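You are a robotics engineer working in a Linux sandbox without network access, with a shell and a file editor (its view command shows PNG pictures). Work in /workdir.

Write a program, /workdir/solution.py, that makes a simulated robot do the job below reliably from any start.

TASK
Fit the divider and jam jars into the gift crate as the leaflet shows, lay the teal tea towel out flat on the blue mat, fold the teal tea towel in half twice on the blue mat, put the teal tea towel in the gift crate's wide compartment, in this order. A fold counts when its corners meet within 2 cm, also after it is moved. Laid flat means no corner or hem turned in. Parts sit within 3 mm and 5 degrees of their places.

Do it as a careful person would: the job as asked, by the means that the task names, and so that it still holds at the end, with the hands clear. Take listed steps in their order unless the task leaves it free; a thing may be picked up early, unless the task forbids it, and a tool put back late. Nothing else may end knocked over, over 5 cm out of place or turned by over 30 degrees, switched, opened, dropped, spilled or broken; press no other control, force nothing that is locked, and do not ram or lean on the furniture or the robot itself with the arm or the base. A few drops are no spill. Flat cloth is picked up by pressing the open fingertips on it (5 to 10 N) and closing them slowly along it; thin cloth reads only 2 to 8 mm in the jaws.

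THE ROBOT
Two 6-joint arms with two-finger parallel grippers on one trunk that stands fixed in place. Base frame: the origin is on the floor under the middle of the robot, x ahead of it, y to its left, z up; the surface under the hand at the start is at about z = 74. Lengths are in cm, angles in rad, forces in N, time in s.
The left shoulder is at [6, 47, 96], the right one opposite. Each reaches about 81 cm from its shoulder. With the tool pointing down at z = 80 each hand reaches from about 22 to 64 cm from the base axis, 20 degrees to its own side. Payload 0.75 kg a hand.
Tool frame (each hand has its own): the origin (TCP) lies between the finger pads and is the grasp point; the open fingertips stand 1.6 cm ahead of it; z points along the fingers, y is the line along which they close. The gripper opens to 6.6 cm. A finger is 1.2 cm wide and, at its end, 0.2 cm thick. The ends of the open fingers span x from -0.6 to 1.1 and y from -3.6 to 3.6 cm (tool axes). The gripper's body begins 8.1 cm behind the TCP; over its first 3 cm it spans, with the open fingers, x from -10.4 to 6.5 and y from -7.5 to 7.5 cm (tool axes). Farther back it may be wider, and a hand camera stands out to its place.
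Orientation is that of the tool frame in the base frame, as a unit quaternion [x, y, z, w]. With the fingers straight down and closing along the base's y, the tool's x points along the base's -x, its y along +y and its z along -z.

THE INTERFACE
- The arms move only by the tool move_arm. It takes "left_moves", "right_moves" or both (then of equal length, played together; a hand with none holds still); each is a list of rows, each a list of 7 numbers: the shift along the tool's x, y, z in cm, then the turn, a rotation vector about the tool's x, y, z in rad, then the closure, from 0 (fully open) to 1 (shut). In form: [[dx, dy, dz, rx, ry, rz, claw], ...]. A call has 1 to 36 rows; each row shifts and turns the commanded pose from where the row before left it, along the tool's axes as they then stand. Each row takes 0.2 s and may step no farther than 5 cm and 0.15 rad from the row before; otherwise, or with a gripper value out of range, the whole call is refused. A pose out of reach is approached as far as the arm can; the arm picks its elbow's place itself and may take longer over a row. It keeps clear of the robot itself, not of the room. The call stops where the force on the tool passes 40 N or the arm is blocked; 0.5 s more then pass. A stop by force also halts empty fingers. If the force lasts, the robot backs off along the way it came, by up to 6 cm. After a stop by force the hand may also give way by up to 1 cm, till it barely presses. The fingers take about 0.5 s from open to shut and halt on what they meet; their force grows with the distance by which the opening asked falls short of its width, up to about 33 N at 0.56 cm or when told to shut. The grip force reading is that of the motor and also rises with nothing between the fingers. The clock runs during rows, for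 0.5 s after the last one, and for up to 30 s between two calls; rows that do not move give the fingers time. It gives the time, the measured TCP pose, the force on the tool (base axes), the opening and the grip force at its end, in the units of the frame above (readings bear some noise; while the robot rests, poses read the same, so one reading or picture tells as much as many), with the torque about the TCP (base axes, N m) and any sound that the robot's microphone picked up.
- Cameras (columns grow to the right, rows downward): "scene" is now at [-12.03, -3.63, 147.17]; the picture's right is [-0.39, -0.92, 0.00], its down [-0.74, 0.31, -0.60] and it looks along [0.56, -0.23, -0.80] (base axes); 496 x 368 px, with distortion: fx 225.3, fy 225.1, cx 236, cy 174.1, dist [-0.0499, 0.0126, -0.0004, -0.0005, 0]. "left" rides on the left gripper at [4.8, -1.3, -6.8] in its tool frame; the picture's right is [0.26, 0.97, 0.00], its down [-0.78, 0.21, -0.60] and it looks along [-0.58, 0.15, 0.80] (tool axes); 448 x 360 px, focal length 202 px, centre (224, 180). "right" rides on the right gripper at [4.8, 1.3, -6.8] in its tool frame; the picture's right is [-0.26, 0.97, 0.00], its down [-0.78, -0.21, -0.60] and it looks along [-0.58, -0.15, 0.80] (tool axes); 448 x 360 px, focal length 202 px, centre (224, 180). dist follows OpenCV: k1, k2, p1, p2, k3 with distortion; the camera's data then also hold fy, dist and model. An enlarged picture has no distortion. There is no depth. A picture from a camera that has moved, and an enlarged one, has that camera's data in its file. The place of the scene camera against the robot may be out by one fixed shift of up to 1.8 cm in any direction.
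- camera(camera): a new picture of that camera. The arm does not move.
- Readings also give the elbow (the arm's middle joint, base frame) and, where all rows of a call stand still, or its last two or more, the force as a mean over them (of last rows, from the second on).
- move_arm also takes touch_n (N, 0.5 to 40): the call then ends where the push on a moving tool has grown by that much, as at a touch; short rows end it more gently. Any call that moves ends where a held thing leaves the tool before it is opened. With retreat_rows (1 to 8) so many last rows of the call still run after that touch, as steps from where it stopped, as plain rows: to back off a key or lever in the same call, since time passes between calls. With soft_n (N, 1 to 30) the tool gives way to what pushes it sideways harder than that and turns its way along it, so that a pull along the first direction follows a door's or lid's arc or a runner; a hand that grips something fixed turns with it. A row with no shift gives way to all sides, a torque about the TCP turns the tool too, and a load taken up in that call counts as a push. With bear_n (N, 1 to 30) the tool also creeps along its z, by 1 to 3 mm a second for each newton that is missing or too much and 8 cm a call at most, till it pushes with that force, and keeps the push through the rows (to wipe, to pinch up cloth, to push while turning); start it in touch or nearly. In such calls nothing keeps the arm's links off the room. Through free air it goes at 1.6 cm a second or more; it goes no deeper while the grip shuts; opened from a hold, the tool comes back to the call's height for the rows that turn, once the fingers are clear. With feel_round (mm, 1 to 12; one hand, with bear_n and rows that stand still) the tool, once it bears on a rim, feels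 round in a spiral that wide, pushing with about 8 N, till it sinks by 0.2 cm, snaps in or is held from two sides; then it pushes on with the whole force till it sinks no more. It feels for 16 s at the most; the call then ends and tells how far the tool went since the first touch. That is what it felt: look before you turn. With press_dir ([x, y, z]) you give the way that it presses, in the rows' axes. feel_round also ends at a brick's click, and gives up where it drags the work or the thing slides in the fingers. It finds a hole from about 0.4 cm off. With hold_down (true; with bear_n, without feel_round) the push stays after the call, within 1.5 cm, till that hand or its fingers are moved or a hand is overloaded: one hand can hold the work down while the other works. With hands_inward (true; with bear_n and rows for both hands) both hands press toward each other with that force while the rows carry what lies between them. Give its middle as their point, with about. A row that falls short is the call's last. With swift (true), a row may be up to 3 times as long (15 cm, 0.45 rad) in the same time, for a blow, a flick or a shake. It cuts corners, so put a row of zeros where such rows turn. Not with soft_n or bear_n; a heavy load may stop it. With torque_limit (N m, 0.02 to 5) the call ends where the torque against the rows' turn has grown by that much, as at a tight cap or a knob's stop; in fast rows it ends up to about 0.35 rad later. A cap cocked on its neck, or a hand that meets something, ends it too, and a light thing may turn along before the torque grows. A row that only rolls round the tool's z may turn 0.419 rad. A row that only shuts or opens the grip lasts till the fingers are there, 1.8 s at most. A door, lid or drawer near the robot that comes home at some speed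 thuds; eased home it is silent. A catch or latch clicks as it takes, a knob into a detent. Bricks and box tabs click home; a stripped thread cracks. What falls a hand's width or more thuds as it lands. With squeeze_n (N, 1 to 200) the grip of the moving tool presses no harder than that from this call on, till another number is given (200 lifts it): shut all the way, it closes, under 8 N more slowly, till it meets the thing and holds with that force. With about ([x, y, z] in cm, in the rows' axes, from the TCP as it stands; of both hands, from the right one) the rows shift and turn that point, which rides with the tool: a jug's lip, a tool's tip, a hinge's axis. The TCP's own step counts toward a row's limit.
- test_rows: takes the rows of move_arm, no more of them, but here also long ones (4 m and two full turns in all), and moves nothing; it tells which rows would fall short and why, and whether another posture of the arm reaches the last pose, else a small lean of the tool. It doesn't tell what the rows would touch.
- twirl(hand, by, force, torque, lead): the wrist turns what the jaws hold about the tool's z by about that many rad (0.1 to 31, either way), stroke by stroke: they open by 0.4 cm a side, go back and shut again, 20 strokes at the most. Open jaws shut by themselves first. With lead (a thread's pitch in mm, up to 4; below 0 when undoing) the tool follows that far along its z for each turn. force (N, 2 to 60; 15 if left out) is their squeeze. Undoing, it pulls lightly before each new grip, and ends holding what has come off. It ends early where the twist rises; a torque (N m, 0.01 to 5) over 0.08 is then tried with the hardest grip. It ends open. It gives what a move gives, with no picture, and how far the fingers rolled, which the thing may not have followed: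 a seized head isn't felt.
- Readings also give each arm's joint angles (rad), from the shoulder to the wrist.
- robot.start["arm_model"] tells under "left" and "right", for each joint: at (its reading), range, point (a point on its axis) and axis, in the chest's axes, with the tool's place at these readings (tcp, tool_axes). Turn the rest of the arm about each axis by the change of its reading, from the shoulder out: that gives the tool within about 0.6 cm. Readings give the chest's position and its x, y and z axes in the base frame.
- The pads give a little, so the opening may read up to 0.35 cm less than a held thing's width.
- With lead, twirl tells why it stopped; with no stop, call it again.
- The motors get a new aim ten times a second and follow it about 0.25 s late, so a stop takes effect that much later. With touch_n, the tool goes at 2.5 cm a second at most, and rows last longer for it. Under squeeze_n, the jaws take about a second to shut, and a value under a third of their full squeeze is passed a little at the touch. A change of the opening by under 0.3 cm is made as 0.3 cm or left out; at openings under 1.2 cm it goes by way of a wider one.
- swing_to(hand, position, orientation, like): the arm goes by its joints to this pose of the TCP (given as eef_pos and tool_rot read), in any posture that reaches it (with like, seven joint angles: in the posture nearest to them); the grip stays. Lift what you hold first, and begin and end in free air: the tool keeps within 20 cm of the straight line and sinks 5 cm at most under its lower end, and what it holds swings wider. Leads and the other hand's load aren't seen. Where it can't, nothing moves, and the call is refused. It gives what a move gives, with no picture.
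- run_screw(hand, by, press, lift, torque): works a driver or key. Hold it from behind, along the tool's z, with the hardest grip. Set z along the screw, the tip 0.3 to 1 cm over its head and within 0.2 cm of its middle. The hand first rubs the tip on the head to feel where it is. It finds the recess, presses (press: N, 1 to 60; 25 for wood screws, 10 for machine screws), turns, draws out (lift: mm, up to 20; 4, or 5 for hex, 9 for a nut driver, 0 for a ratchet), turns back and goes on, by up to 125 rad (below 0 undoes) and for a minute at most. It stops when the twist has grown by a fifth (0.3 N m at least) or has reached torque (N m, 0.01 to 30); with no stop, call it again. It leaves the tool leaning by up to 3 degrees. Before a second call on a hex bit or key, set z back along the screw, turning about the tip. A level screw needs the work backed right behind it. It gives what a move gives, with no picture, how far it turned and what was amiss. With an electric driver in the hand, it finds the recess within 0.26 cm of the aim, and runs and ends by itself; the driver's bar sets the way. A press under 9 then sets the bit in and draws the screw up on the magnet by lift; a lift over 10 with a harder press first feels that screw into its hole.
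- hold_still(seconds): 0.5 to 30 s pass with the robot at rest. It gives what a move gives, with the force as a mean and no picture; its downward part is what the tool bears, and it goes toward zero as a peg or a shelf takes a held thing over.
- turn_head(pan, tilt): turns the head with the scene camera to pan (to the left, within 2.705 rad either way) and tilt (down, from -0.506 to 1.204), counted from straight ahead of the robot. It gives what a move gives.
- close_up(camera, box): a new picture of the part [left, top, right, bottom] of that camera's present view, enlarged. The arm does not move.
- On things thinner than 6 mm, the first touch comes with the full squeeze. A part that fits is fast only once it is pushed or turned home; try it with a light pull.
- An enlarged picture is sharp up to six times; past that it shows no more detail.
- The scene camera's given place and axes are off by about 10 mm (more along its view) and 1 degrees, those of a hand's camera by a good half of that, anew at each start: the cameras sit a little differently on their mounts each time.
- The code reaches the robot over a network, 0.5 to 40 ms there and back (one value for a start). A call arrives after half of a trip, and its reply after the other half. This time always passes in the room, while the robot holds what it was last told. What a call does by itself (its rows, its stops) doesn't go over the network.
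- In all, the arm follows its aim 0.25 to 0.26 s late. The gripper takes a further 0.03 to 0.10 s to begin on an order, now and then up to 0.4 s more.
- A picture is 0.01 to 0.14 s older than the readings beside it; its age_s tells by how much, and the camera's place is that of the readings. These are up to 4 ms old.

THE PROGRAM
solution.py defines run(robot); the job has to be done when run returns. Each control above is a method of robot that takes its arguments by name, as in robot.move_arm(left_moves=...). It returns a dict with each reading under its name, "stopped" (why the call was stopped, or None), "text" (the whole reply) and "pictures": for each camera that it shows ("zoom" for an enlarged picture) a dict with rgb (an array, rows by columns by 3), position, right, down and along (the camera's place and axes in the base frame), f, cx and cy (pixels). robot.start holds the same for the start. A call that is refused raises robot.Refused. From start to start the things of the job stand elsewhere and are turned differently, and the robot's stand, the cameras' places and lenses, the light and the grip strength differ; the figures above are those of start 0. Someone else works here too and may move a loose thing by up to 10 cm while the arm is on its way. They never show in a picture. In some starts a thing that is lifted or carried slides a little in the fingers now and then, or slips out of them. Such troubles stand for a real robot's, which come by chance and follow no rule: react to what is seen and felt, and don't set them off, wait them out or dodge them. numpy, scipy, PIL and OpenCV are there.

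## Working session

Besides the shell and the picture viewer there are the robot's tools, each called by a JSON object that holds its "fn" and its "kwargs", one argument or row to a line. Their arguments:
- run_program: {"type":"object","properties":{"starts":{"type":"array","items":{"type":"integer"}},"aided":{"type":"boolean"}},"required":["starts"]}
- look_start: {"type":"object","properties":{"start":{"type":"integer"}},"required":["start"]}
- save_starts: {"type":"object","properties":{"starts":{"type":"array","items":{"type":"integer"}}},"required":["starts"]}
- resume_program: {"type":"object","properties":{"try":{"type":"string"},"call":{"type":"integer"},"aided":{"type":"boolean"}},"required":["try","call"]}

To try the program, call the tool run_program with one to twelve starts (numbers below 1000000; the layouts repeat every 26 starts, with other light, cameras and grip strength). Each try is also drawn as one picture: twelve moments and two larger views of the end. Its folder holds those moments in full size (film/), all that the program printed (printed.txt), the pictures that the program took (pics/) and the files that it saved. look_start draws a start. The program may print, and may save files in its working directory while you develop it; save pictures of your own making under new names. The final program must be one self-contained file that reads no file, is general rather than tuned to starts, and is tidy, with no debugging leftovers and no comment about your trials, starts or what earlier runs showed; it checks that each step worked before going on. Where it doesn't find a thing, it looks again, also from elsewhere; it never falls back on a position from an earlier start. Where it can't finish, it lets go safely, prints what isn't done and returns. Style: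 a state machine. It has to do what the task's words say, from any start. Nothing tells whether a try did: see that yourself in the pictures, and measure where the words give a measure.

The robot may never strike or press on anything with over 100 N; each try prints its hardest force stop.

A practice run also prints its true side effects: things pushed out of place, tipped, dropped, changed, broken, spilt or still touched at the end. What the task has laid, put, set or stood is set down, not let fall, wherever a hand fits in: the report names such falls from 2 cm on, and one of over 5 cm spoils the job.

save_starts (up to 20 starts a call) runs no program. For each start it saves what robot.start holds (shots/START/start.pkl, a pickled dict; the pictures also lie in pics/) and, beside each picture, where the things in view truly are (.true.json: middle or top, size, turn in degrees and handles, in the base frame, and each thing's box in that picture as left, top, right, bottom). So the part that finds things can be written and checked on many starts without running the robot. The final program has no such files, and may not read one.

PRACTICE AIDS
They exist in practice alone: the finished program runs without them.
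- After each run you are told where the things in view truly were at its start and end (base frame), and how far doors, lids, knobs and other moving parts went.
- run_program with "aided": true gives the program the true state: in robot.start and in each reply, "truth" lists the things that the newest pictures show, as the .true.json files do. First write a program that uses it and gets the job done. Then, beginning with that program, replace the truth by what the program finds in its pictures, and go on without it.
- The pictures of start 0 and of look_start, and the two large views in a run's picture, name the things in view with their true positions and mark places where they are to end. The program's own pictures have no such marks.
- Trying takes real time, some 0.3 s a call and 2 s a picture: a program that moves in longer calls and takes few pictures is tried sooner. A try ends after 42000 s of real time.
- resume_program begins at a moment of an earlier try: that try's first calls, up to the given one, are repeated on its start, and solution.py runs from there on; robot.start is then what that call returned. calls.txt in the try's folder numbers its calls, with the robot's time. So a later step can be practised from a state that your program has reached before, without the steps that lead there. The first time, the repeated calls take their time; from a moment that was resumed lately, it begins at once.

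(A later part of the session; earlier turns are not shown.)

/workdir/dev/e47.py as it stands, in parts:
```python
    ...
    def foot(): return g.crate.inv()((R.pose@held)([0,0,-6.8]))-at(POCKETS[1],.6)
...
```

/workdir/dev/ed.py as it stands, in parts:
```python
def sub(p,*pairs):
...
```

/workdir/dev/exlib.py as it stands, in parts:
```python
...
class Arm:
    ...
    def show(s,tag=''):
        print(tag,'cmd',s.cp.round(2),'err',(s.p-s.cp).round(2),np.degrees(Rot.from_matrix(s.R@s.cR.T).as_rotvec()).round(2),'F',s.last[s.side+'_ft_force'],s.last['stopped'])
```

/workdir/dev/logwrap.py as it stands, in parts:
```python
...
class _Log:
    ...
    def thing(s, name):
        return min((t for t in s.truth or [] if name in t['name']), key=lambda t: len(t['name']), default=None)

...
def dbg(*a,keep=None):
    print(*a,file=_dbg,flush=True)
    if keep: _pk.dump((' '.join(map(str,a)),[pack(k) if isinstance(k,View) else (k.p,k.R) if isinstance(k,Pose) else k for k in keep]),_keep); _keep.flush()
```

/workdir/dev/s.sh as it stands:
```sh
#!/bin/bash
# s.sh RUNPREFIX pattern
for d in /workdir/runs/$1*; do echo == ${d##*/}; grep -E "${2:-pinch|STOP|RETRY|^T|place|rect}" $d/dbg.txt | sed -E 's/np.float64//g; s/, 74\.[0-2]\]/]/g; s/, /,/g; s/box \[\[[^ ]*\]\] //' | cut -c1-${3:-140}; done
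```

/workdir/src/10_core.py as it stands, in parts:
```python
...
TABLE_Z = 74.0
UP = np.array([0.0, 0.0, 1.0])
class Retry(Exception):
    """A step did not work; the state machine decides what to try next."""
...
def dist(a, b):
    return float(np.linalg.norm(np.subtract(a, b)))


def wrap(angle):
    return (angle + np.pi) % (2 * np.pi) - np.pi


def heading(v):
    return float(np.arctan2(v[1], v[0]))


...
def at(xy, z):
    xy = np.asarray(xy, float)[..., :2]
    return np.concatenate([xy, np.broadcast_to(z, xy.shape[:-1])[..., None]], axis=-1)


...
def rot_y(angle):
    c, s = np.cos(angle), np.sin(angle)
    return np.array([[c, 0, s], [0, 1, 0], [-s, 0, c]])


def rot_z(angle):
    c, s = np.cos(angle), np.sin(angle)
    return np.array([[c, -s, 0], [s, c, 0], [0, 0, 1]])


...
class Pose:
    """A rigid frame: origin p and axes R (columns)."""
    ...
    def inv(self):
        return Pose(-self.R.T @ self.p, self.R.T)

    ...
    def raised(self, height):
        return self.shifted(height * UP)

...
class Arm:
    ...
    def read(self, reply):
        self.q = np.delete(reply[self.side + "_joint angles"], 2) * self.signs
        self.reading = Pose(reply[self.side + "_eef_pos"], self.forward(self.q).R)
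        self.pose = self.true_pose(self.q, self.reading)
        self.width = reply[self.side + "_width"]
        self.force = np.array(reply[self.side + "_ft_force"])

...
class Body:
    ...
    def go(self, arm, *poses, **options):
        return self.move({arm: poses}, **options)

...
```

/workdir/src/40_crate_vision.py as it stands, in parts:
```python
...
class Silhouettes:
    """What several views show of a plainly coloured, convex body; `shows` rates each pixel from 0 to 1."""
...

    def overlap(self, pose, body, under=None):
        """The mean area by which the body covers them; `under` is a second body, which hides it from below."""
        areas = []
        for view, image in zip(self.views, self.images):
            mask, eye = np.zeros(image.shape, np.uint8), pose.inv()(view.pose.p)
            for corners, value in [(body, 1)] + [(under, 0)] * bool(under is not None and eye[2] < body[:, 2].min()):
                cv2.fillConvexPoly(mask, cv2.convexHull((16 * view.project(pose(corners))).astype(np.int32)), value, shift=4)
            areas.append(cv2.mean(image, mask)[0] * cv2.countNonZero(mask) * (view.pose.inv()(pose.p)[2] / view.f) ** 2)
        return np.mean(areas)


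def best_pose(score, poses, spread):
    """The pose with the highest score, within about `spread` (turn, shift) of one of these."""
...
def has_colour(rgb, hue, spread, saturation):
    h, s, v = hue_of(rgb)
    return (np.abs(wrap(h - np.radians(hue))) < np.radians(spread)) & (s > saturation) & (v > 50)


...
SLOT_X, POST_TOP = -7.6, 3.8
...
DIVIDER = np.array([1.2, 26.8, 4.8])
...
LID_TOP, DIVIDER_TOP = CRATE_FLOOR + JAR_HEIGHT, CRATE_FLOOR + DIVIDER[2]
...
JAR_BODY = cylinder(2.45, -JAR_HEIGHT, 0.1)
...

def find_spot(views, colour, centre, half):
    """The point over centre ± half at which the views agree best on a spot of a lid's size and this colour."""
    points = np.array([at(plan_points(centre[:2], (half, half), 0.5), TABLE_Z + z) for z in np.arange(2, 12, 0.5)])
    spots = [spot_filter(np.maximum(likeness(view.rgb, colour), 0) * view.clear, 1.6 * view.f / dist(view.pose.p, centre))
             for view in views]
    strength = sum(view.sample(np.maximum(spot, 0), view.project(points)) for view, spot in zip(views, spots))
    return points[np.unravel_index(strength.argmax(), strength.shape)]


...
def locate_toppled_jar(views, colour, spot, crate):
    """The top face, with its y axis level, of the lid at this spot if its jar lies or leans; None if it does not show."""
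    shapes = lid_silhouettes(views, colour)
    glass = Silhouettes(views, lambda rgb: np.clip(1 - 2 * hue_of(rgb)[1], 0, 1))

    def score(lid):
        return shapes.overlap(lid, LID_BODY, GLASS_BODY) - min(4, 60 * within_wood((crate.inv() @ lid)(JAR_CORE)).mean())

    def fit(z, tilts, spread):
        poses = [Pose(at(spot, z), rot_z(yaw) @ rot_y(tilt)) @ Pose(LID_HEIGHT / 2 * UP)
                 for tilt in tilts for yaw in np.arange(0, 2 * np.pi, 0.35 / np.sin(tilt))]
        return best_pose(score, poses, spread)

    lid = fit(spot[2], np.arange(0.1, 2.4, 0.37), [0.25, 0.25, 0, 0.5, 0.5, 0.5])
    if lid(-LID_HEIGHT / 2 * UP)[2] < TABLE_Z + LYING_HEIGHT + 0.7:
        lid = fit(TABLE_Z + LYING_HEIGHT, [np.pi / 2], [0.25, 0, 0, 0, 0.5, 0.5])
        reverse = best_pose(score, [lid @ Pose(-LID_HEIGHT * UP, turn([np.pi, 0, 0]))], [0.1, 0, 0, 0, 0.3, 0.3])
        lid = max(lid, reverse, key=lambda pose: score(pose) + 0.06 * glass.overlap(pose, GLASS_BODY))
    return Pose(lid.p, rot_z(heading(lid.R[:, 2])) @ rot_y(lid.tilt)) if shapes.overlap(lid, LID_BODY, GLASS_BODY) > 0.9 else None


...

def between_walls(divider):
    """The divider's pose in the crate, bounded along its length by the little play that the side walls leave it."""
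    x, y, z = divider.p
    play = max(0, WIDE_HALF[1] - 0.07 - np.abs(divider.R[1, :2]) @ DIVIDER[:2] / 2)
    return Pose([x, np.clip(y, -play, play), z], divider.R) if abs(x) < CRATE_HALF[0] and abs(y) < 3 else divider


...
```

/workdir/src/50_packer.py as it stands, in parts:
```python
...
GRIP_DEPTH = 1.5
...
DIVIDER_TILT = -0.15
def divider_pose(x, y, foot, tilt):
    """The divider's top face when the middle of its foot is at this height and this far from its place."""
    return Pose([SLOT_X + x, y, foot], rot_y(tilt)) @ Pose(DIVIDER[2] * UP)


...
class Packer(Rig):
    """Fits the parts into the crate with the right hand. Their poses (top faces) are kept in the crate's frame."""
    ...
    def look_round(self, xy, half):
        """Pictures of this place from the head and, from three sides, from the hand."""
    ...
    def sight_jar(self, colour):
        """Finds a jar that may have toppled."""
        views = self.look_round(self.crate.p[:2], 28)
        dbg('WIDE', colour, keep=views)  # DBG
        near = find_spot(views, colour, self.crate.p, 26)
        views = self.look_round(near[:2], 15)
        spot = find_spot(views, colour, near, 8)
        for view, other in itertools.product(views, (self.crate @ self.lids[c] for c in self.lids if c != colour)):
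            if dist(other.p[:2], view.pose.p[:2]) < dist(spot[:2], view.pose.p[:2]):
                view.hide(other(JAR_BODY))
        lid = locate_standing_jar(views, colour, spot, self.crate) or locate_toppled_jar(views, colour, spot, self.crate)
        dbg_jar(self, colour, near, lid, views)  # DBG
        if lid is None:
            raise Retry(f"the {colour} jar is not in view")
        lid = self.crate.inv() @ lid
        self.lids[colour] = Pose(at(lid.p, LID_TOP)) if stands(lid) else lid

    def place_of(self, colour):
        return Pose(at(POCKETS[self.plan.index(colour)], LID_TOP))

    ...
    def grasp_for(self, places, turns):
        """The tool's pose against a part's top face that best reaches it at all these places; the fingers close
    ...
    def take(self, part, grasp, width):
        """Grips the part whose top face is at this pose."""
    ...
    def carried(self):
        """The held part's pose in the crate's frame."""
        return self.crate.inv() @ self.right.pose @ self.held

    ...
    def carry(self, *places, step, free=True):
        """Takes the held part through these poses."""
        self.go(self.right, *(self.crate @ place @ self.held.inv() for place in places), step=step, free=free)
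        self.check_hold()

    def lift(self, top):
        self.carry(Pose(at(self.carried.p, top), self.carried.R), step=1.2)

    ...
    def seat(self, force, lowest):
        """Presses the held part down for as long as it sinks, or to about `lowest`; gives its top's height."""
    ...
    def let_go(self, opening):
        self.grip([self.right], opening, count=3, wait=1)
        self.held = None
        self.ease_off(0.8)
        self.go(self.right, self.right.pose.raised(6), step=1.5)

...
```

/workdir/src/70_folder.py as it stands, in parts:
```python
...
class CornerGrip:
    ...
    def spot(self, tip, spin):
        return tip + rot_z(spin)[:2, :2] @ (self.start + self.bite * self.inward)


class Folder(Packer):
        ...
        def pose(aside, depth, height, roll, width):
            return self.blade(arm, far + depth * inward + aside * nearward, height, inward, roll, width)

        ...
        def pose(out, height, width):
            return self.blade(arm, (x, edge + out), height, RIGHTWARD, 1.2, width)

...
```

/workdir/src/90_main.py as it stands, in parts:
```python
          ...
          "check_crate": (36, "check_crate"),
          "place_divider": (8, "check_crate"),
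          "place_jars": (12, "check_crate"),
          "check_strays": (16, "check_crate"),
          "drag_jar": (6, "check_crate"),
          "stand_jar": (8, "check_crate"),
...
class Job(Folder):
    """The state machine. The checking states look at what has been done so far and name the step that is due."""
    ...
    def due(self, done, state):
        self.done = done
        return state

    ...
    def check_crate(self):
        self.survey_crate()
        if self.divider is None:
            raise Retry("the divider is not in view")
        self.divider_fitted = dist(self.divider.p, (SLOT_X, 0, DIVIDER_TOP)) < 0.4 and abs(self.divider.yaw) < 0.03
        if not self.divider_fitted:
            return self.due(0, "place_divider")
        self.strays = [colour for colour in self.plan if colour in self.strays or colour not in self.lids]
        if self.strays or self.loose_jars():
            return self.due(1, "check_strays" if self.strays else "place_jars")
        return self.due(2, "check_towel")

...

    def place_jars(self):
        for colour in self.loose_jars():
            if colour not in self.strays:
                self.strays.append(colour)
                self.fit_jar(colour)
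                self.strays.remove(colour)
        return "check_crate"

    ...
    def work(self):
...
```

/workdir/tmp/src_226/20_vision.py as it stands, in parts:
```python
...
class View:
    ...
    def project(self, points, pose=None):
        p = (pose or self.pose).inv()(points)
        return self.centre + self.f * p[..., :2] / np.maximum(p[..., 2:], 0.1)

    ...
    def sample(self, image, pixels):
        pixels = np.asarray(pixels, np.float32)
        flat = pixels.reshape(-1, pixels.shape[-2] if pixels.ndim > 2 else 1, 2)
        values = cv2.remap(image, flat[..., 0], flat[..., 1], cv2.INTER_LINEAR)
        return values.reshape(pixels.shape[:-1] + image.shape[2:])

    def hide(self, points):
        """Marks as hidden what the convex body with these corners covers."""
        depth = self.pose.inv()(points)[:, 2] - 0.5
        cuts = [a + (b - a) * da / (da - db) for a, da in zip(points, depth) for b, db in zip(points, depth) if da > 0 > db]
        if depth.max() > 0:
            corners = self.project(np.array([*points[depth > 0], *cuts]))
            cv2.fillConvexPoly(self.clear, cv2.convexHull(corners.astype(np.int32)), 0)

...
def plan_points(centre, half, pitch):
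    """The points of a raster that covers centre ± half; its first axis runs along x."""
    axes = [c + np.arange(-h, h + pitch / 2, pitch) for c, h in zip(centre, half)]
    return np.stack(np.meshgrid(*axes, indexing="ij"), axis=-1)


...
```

View /workdir/tmp/m.png

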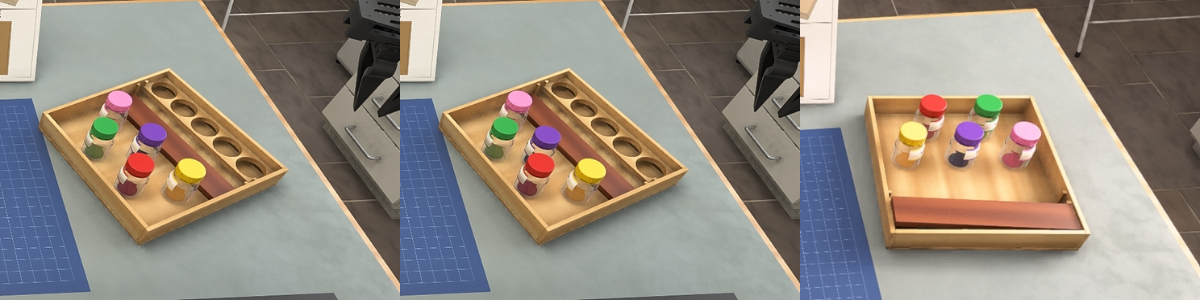

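```bash
cd /workdir && cat > tmp/e.py <<'E'
exec(open('/workdir/dev/ed.py').read())
sub('src/40_crate_vision.py',("+ 0.06 * glass","+ 0.09 * glass"),
("""    def overlap(self, pose, body""",'''    def core(self, points):
        """Those of these points that lie within most of them."""
        votes = sum(view.sample(image, view.project(points)) for view, image in zip(self.views, self.images))
        return points[votes > len(self.views) / 2]

    def overlap(self, pose, body'''),
("""def find_spot(views""",'''def space_over(centre, half):
    return np.array([at(plan_points(centre[:2], (half, half), 0.5), TABLE_Z + z) for z in np.arange(1, 12, 0.5)])


def find_spot(views'''),
("    points = np.array([at(plan_points(centre[:2], (half, half), 0.5), TABLE_Z + z) for z in np.arange(2, 12, 0.5)])\n","    points = space_over(centre, half)\n"),
("""def between_walls(divider):""",'''def locate_toppled_divider(views, crate):
    """The divider's upper edge face, whether it stands, leans or lies; None if it does not show."""
    shapes = Silhouettes(views, lambda rgb: has_colour(cv2.GaussianBlur(rgb, (0, 0), 0.7), 9, 14, 0.15))
    core = shapes.core(space_over(crate.p, 28))
    if len(core) < 100:
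        return None
    yaw = heading(np.linalg.eigh(np.cov(core[:, :2].T))[1][:, 0])
    level = Pose(np.median(core, axis=0), rot_z(crate.yaw + wrap(2 * (yaw - crate.yaw)) / 2))
    box = DIVIDER / 2 * list(itertools.product((-1, 1), repeat=3))
    poses = [level @ Pose([0, y, 0], rot_y(tilt)) for y in np.arange(-4, 4.1, 1) for tilt in np.arange(-1.5, 1.6, 0.2)]
    middle = best_pose(lambda pose: shapes.overlap(pose, box), poses, [0.04, 0.25, 0.04, 0.5, 0.7, 0.5])
    locate_toppled_divider.dbg = shapes, shapes.overlap(middle, box)  # DBG
    return middle @ Pose(R=rot_y(np.pi * (middle.R[2, 2] < 0))) @ Pose(DIVIDER[2] / 2 * UP)


def between_walls(divider):'''))
sub('src/50_packer.py',
("""        for view, other in itertools.product(views, (self.crate @ self.lids[c] for c in self.lids if c != colour)):
            if dist(other.p[:2], view.pose.p[:2]) < dist(spot[:2], view.pose.p[:2]):
                view.hide(other(JAR_BODY))
""","""        for view, other in itertools.product(views, (self.crate @ self.lids[c] for c in self.lids if c != colour)):
            if dist(other.p[:2], view.pose.p[:2]) < dist(spot[:2], view.pose.p[:2]):
                view.hide(other(JAR_BODY))
"""),
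("""    def place_of(self, colour):""",'''    def sight_divider(self):
        """Finds the divider, which may have toppled, and gives its pose in the crate."""
        views = self.look_round(self.crate([SLOT_X / 2, 0, 0])[:2], 25)
        for view, lid in itertools.product(views, self.lids.values()):
            view.hide((self.crate @ lid)(JAR_BODY))
        divider = locate_toppled_divider(views, self.crate)
        dbg_div(self, divider, views)  # DBG
        if divider is None:
            raise Retry("the divider is not in view")
        return self.crate.inv() @ divider

    def place_of(self, colour):'''))
open('/workdir/src/50_packer.py','a').write('''
    # -- the divider when it has toppled

    def gap_between_jars(self):
        """The place along the divider, near its middle, that is farthest from the jars."""
        def room(y):
            return min([dist(self.divider([0, y, -2])[:2], lid.p[:2]) for lid in self.lids.values()] + [8]) - 0.15 * abs(y)

        return max(np.arange(-6, 6.1, 0.25), key=room)

    def right_divider(self):
        """Grips the leaning divider by its faces, which turns it square to the fingers, and stands it on its foot."""
        tilt, y = np.arctan2(self.divider.R[0, 2], self.divider.R[2, 2]), self.gap_between_jars()
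        level = rot_z(heading(self.divider.R[:, 1]) - np.pi / 2)
        squared = Pose(self.divider([0, y, -2.1]), level @ rot_y(np.clip(tilt, -0.5, 0.35))) @ Pose(GRIP_DEPTH * UP)
        standing = Pose(self.divider([0, y, -DIVIDER[2]]), level) @ Pose((DIVIDER[2] - 2.1 + GRIP_DEPTH) * UP)
        grasp = self.grasp_for([squared, squared.raised(6), standing], [0.0])
        self.go(self.right, (self.crate @ squared @ grasp).raised(7), opening=5.0)
        self.take(self.crate @ squared, grasp, DIVIDER[0] - 0.1)
        self.carry(standing.raised(0.3), step=0.4, free=False)
        self.seat(4, standing.p[2] - 1.2)
        self.let_go(2.6)
''')
sub('src/90_main.py',
("""          "place_divider": (8, "check_crate"),
""","""          "place_divider": (8, "check_crate"),
          "check_divider": (16, "check_crate"),
          "stand_divider": (6, "check_crate"),
"""),
(("""        if self.divider is None:
            raise Retry("the divider is not""","        self.strays = [colour for"),'''        self.divider_fitted = bool(self.divider and dist(self.divider.p, (SLOT_X, 0, DIVIDER_TOP)) < 0.4
                                   and abs(self.divider.yaw) < 0.03)
        if not self.divider_fitted:
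            return self.due(0, "place_divider" if self.divider and not self.visits["place_divider"] else "check_divider")
'''),
("""    def place_jars(self):""",'''    def check_divider(self):
        divider = self.sight_divider()
        if divider.tilt < 0.25:
            self.divider = self.divider or between_walls(Pose(divider.p, rot_z(divider.yaw)))
            return "place_divider"
        self.divider = divider
        return "stand_divider" if divider.tilt < 1.2 else None

    def stand_divider(self):
        self.right_divider()
        return "check_crate"

    def place_jars(self):'''))
E
python3 tmp/e.py; cat >> dev/tw.py <<'E'
def dbg_div(g,D,views):
    t=g.robot.thing('divider') if g.robot.start.get('truth') else None; L=D and g.crate.inv()@D
    dbg('DIV',g.robot.n,D and (L([0,0,-2.4]).round(1),round(np.degrees(np.arctan2(L.R[0,2],L.R[2,2]))),L.R[[0,2],1].round(2),round(locate_toppled_divider.dbg[1])),'true',t and (g.crate.inv()(t['centre']).round(1),t['tilt']),keep=(g.crate,t,*views))
E
cat > dev/d3.py <<'E'
def insert_divider(g,side):
    rng=np.random.default_rng(int(abs(g.crate.p[0]*10000))); late=rng.random()<.35
    g.lift(DIVIDER_TOP+(6.4 if late else rng.uniform(5,6.4)))
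    if late: g.carry(divider_pose(rng.uniform(.3,3),0,6.5,DIVIDER_TILT),step=1.0)
    dbg('DROP',g.carried.p); g.go(g.right,g.right.pose.raised(2),step=1.2,opening=4,free=False); g.held=None; raise Retry('dropped on purpose')
Packer.insert_divider=insert_divider
print=lambda *a,_p=print,**k: _p(*a,**k) if k else None
def run(robot):
    g=Job(_Log(robot)); g.until='place_jars'; g.work()
E
bash dev/mk.sh d3 dev/tw.py
```

```text
(no output)
```

{"fn": "run_program", "kwargs": {
  "starts": [41,7,2,209,3,32],
  "aided": true
}}

```text
start 41: the program ran to its end; ended at 335 s after 215 calls; force stops 2, the hardest at 40 N; side effects: none; picture: runs/231_start41/film.png
truly, at the start (base frame, cm): crate divider middle [51.0, -53.6, 77.0], turned 111.0 degrees; strawberry jam jar middle [42.5, -44.3, 78.0], turned 111.0 degrees; quince jam jar middle [40.9, -51.9, 78.0], turned 111.0 degrees; gooseberry jam jar middle [50.9, -41.0, 78.0], turned 111.0 degrees; rhubarb jam jar middle [57.3, -45.5, 78.0], turned 111.0 degrees; blackberry jam jar middle [49.1, -48.7, 78.0], turned 111.0 degrees; teal tea towel middle [47.2, 18.5, 75.5], its own corners [[54.6, 1.9, 74.1], [67.5, 13.2, 74.1], [27.9, 21.2, 74.1], [34.3, 10.1, 74.1]], 37% lying open; blue mat top [45.0, -7.0, 74.0], turned -90.0 degrees; gift crate's wide compartment top [48.8, -48.0, 74.6], turned 111.0 degrees; gift crate middle [50.1, -51.3, 76.1], turned 111.0 degrees
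truly, at the end (base frame, cm): crate divider middle [52.0, -56.3, 78.8], turned 106.0 degrees; strawberry jam jar middle [42.3, -44.0, 78.0], turned 110.0 degrees; quince jam jar middle [40.5, -51.5, 78.0], turned 110.0 degrees; gooseberry jam jar middle [50.8, -41.0, 78.0], turned 110.0 degrees; rhubarb jam jar middle [57.1, -45.8, 78.0], turned 110.0 degrees; blackberry jam jar middle [48.2, -47.8, 78.0], turned 109.0 degrees; teal tea towel middle [47.2, 18.5, 75.5], its own corners [[54.6, 1.9, 74.1], [67.5, 13.2, 74.1], [27.9, 21.2, 74.1], [34.3, 10.1, 74.1]], 37% lying open; blue mat top [45.0, -7.0, 74.0], turned -90.0 degrees; gift crate's wide compartment top [48.5, -47.9, 74.6], turned 110.0 degrees; gift crate middle [49.7, -51.3, 76.1], turned 110.0 degrees

start 7: the program ran to its end; ended at 277 s after 167 calls; force stops 0; side effects: none; picture: runs/231_start7/film.png
truly, at the start (base frame, cm): crate divider middle [53.8, -39.8, 77.0], turned -86.0 degrees; strawberry jam jar middle [59.1, -51.3, 78.0], turned -86.0 degrees; quince jam jar middle [63.0, -44.5, 78.0], turned -86.0 degrees; gooseberry jam jar middle [50.2, -51.9, 78.0], turned -86.0 degrees; rhubarb jam jar middle [45.4, -45.7, 78.0], turned -86.0 degrees; blackberry jam jar middle [54.2, -45.1, 78.0], turned -86.0 degrees; teal tea towel middle [40.3, 27.7, 75.4], its own corners [[51.6, 13.1, 74.1], [61.3, 27.3, 74.1], [20.9, 25.6, 74.1], [29.0, 16.1, 74.1]], 37% lying open; blue mat top [45.0, 3.0, 74.0], turned -90.0 degrees; gift crate's wide compartment top [54.2, -45.9, 74.6], turned -86.0 degrees; gift crate middle [54.0, -42.3, 76.1], turned -86.0 degrees
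truly, at the end (base frame, cm): crate divider middle [54.5, -32.4, 78.0], turned -176.0 degrees; strawberry jam jar middle [59.1, -51.3, 78.0], turned -86.0 degrees; quince jam jar middle [63.0, -44.5, 78.0], turned -86.0 degrees; gooseberry jam jar middle [50.2, -51.9, 78.0], turned -86.0 degrees; rhubarb jam jar middle [45.4, -45.7, 78.0], turned -86.0 degrees; blackberry jam jar middle [54.2, -45.2, 78.0], turned -86.0 degrees; teal tea towel middle [40.3, 27.7, 75.4], its own corners [[51.6, 13.1, 74.1], [61.3, 27.3, 74.1], [20.9, 25.6, 74.1], [29.0, 16.1, 74.1]], 37% lying open; blue mat top [45.0, 3.0, 74.0], turned -90.0 degrees; gift crate's wide compartment top [54.2, -45.9, 74.6], turned -86.0 degrees; gift crate middle [54.0, -42.3, 76.1], turned -86.0 degrees

start 2: the program ran to its end; ended at 349 s after 199 calls; force stops 0; side effects: none; picture: runs/231_start2/film.png
truly, at the start (base frame, cm): crate divider middle [50.6, -40.5, 77.0], turned -5.0 degrees; strawberry jam jar middle [62.7, -37.0, 78.0], turned -5.0 degrees; quince jam jar middle [56.6, -32.2, 78.0], turned -5.0 degrees; gooseberry jam jar middle [62.0, -45.9, 78.0], turned -5.0 degrees; rhubarb jam jar middle [55.2, -49.7, 78.0], turned -5.0 degrees; blackberry jam jar middle [55.9, -40.9, 78.0], turned -5.0 degrees; teal tea towel middle [47.5, 28.4, 75.5], its own corners [[52.0, 10.7, 74.1], [66.6, 19.8, 74.1], [28.9, 34.3, 74.1], [33.5, 22.2, 74.1]], 37% lying open; blue mat top [45.0, 3.0, 74.0], turned -90.0 degrees; gift crate's wide compartment top [56.7, -41.0, 74.6], turned -5.0 degrees; gift crate middle [53.1, -40.7, 76.1], turned -5.0 degrees
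truly, at the end (base frame, cm): crate divider middle [50.4, -40.4, 78.9], turned -5.0 degrees; strawberry jam jar middle [62.7, -37.0, 78.0], turned -5.0 degrees; quince jam jar middle [56.6, -32.2, 78.0], turned -5.0 degrees; gooseberry jam jar middle [62.0, -45.9, 78.0], turned -5.0 degrees; rhubarb jam jar middle [55.2, -49.7, 78.0], turned -5.0 degrees; blackberry jam jar middle [55.9, -40.9, 78.0], turned -5.0 degrees; teal tea towel middle [47.5, 28.4, 75.5], its own corners [[52.0, 10.7, 74.1], [66.6, 19.8, 74.1], [28.9, 34.3, 74.1], [33.5, 22.2, 74.1]], 37% lying open; blue mat top [45.0, 3.0, 74.0], turned -90.0 degrees; gift crate's wide compartment top [56.7, -41.0, 74.6], turned -5.0 degrees; gift crate middle [53.1, -40.7, 76.1], turned -5.0 degrees

start 209: the program ran to its end; ended at 136 s after 86 calls; force stops 0; side effects: none; picture: runs/231_start209/film.png
truly, at the start (base frame, cm): crate divider middle [37.8, -46.5, 77.0], turned -14.0 degrees; strawberry jam jar middle [50.3, -44.9, 78.0], turned -14.0 degrees; quince jam jar middle [45.0, -39.2, 78.0], turned -14.0 degrees; gooseberry jam jar middle [48.2, -53.7, 78.0], turned -14.0 degrees; rhubarb jam jar middle [40.8, -56.3, 78.0], turned -14.0 degrees; blackberry jam jar middle [42.9, -47.8, 78.0], turned -14.0 degrees; teal tea towel middle [44.0, 20.8, 75.5], its own corners [[54.7, 6.0, 74.1], [65.0, 19.7, 74.1], [24.6, 19.6, 74.1], [32.3, 9.9, 74.1]], 37% lying open; blue mat top [45.0, -7.0, 74.0], turned -90.0 degrees; gift crate's wide compartment top [43.7, -47.9, 74.6], turned -14.0 degrees; gift crate middle [40.2, -47.1, 76.1], turned -14.0 degrees
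truly, at the end (base frame, cm): crate divider middle [37.4, -46.4, 75.2], turned 166.0 degrees; strawberry jam jar middle [50.3, -44.9, 78.0], turned -14.0 degrees; quince jam jar middle [45.0, -39.2, 78.0], turned -14.0 degrees; gooseberry jam jar middle [48.2, -53.7, 78.0], turned -14.0 degrees; rhubarb jam jar middle [40.8, -56.3, 78.0], turned -14.0 degrees; blackberry jam jar middle [43.0, -47.7, 78.0], turned -14.0 degrees; teal tea towel middle [44.0, 20.8, 75.5], its own corners [[54.7, 6.0, 74.1], [65.0, 19.7, 74.1], [24.6, 19.6, 74.1], [32.3, 9.9, 74.1]], 37% lying open; blue mat top [45.0, -7.0, 74.0], turned -90.0 degrees; gift crate's wide compartment top [43.7, -47.9, 74.6], turned -14.0 degrees; gift crate middle [40.2, -47.1, 76.1], turned -14.0 degrees

start 3: the program ran to its end; ended at 114 s after 73 calls; force stops 0; side effects: none; picture: runs/231_start3/film.png
truly, at the start (base frame, cm): crate divider middle [41.2, -50.1, 77.0], turned 91.0 degrees; strawberry jam jar middle [36.6, -38.4, 78.0], turned 91.0 degrees; quince jam jar middle [32.4, -44.9, 78.0], turned 91.0 degrees; gooseberry jam jar middle [45.6, -38.2, 78.0], turned 91.0 degrees; rhubarb jam jar middle [50.0, -44.7, 78.0], turned 91.0 degrees; blackberry jam jar middle [41.2, -44.8, 78.0], turned 91.0 degrees; teal tea towel middle [44.6, 17.2, 75.5], its own corners [[54.7, 1.9, 74.1], [65.5, 15.2, 74.1], [25.1, 16.7, 74.1], [33.4, 6.8, 74.1]], 37% lying open; blue mat top [45.0, -7.0, 74.0], turned -90.0 degrees; gift crate middle [41.2, -47.6, 76.1], turned 91.0 degrees; jam gift leaflet middle [75.8, -32.7, 87.3], turned -92.0 degrees
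truly, at the end (base frame, cm): crate divider middle [41.3, -49.5, 75.2], turned -89.0 degrees; strawberry jam jar middle [36.5, -38.4, 78.0], turned 91.0 degrees; quince jam jar middle [32.3, -44.9, 78.0], turned 91.0 degrees; gooseberry jam jar middle [45.5, -38.2, 78.0], turned 91.0 degrees; rhubarb jam jar middle [49.9, -44.7, 78.0], turned 91.0 degrees; blackberry jam jar middle [41.1, -44.8, 78.0], turned 90.0 degrees; teal tea towel middle [44.6, 17.2, 75.5], its own corners [[54.7, 1.9, 74.1], [65.5, 15.2, 74.1], [25.1, 16.7, 74.1], [33.4, 6.8, 74.1]], 37% lying open; blue mat top [45.0, -7.0, 74.0], turned -90.0 degrees; gift crate's wide compartment top [41.1, -44.0, 74.6], turned 91.0 degrees; gift crate middle [41.2, -47.6, 76.1], turned 91.0 degrees

start 32: the program ran to its end; ended at 148 s after 94 calls; force stops 0; side effects: none; picture: runs/231_start32/film.png
truly, at the start (base frame, cm): crate divider middle [43.1, -50.1, 77.0], turned 58.0 degrees; strawberry jam jar middle [45.6, -37.7, 78.0], turned 58.0 degrees; quince jam jar middle [38.5, -40.9, 78.0], turned 58.0 degrees; gooseberry jam jar middle [53.2, -42.6, 78.0], turned 58.0 degrees; rhubarb jam jar middle [53.3, -50.4, 78.0], turned 58.0 degrees; blackberry jam jar middle [45.9, -45.6, 78.0], turned 58.0 degrees; teal tea towel middle [46.9, 21.2, 75.5], its own corners [[56.6, 5.7, 74.1], [67.7, 18.8, 74.1], [27.4, 21.1, 74.1], [35.4, 11.0, 74.1]], 37% lying open; blue mat top [45.0, -7.0, 74.0], turned -90.0 degrees; gift crate's wide compartment top [46.3, -45.0, 74.6], turned 58.0 degrees; gift crate middle [44.4, -48.0, 76.1], turned 58.0 degrees
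truly, at the end (base frame, cm): crate divider middle [42.8, -50.4, 75.2], turned -122.0 degrees; strawberry jam jar middle [45.6, -37.7, 78.0], turned 57.0 degrees; quince jam jar middle [38.5, -40.9, 78.0], turned 57.0 degrees; gooseberry jam jar middle [53.2, -42.6, 78.0], turned 57.0 degrees; rhubarb jam jar middle [53.3, -50.4, 78.0], turned 57.0 degrees; blackberry jam jar middle [45.9, -45.6, 78.0], turned 58.0 degrees; teal tea towel middle [46.9, 21.2, 75.5], its own corners [[56.6, 5.7, 74.1], [67.7, 18.8, 74.1], [27.4, 21.1, 74.1], [35.4, 11.0, 74.1]], 37% lying open; blue mat top [45.0, -7.0, 74.0], turned -90.0 degrees; gift crate's wide compartment top [46.3, -45.0, 74.6], turned 57.0 degrees; gift crate middle [44.4, -48.0, 76.1], turned 57.0 degrees
```

```bash
cd /workdir && cat > dev/ds.sh <<'E'
bash /workdir/dev/s.sh $1 'DIV|DROP|RETRY|STOP .*(force|block)|STATE (stand|raise|place_jars)|PIV' 170 | grep -v purpose | sed -E 's/array|[][()]//g; s/ +/ /g; s/, /,/g' | tr '\n' ';' | sed 's/==/\n==/g; s/;DROP/\n DROP/g'; echo
E
bash dev/ds.sh 231
```

```text
== 231_start2
 DROP -2.8 0.03 10.47;DIV 71 -2.7,0.1,3.3,3,0.01,0.01,50 true -2.7,0. ,3.1,0
 DROP -2.56 -0.02 10.78;DIV 93 -2.7,0.1,3.3,4,0.01,0.01,48 true -2.6,0. ,3.1,0
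 DROP -2.68 -0.08 11.15;DIV 115 -2.7,0.1,5.1,3,0.01,-0.12,53 true -2.7,0.1,5. ,7;RETRY place_divider the divider is not where it was;DIV 131 -2.8,0.1,5.2,3,0.01,-0.11,52 true -2.7,0.1,5. ,7;RETRY place_divider the divider is not where it was;DIV 148 -2.8,0.3,5.2,4,0.01,-0.1 ,51 true -2.7,0.1,5. ,7;RETRY place_divider the divider is not where it was;DIV 164 -2.8,0.2,5.3,4,0.01,-0.11,51 true -2.7,0.1,5. ,7;RETRY place_divider the divider is not where it was;DIV 181 -2.8,0.1,5.1,4,0.01,-0.11,51 true -2.7,0.1,5. ,7;RETRY place_divider the divider is not where it was;DIV 198 -2.8,0.2,5.3,4,0.01,-0.11,51 true -2.7,0.1,5. ,7;
== 231_start209
 DROP -2.52 0.06 11.26;DIV 71 -2.3,-0. ,3.3,5,-0. ,0.04,31 true -2.3,-0.1,3. ,0
 DROP -6.85 -0.02 11.28;STATE place_jars 86;
== 231_start3
 DROP -6.16 -0.01 11.23;DIV 72 -1.9,-1.5,1. ,89,0.01,0.02,85 true -2. ,0. ,1.2,90;
== 231_start32
 DROP -2.64 0.13 10.35;DIV 71 -2.3,0.2,2.7,-8,0. ,-0.01,33 true -2.4,-0.3,3. ,0
 DROP -6.69 -0.03 11.13;DIV 93 -2.6,0.1,0.9,-72,-0.,-0.,98 true -2.6,-0.4,1.2,90;
== 231_start41
 DROP -2.4 0.04 10.69;DIV 71 -2.9,-0.4,2.8,13,0. ,0.01,43 true -2.3,-0.1,3. ,0
 DROP -2.13 0.04 10.53;DIV 92 -2.6,-0.6,2.8,11,-0.01,0. ,41 true -2. ,-0.2,3. ,0
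 DROP -1.95 -0. 11.22;DIV 113 -2.5,-0.4,2.7,13,-0.01,0.01,41 true -1.9,-0.2,3. ,0
 DROP -1.86 0.12 10.96;DIV 134 -0.7,-0.1,2.6,9,-0.02,0. ,38 true -0.8,-0.1,3.1,19;STOP stopped in row 4 right hand: the force on the tool passed its limit at 40 N the readings are from after the 3.2;RETRY place_divider a hand was held up on its way;DIV 152 -0.6,0.1,2.6,9,-0.02,0. ,38 true -0.8,-0.1,3.1,19;STOP stopped in row 5 right hand: the force on the tool passed its limit at 40 N the readings are from after the 3.15;RETRY place_divider a hand was held up on its way;DIV 171 -2.1,-0.3,2.8,9,-0.01,0.01,40 true -1.6,-0.1,3. ,0
 DROP -6.15 -0.03 11.12;DIV 193 -5.9,-0.1,4.7,-5,0.01,-0.11,91 true -5.6,-0.1,5. ,12
 DROP -5.42 0. 11.55;DIV 214 -5.9,-0.6,4.6,6,0.07,-0.13,63 true -5.5,-0.6,4.8,8;
== 231_start7
 DROP -2.51 -0.12 10.84;DIV 71 -2.2,-0.1,2.7,-6,0.,0.,50 true -2.4,-0.2,3.1,0
 DROP -2.37 0.04 11.51;DIV 92 -2.1,-0. ,2.7,-7,0.01,-0. ,49 true -2.2,-0.1,3.1,0;RETRY place_divider a part slipped out of the fingers;DIV 113 -2.1,-0.1,2.7,-6,0.02,0. ,48 true -2.3,-0.2,3.1,0
 DROP -7.75 0.01 11.3 ;DIV 138 -10.1,0.1,3.9,69,-0.01,-0.01,97 true -9.9,-0.2,4.1,109;STATE stand_divider 138;DIV 166 -10. ,1.2,4. ,86,-0.01,0.06,101 true -9.7,1. ,4.1,90;
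```

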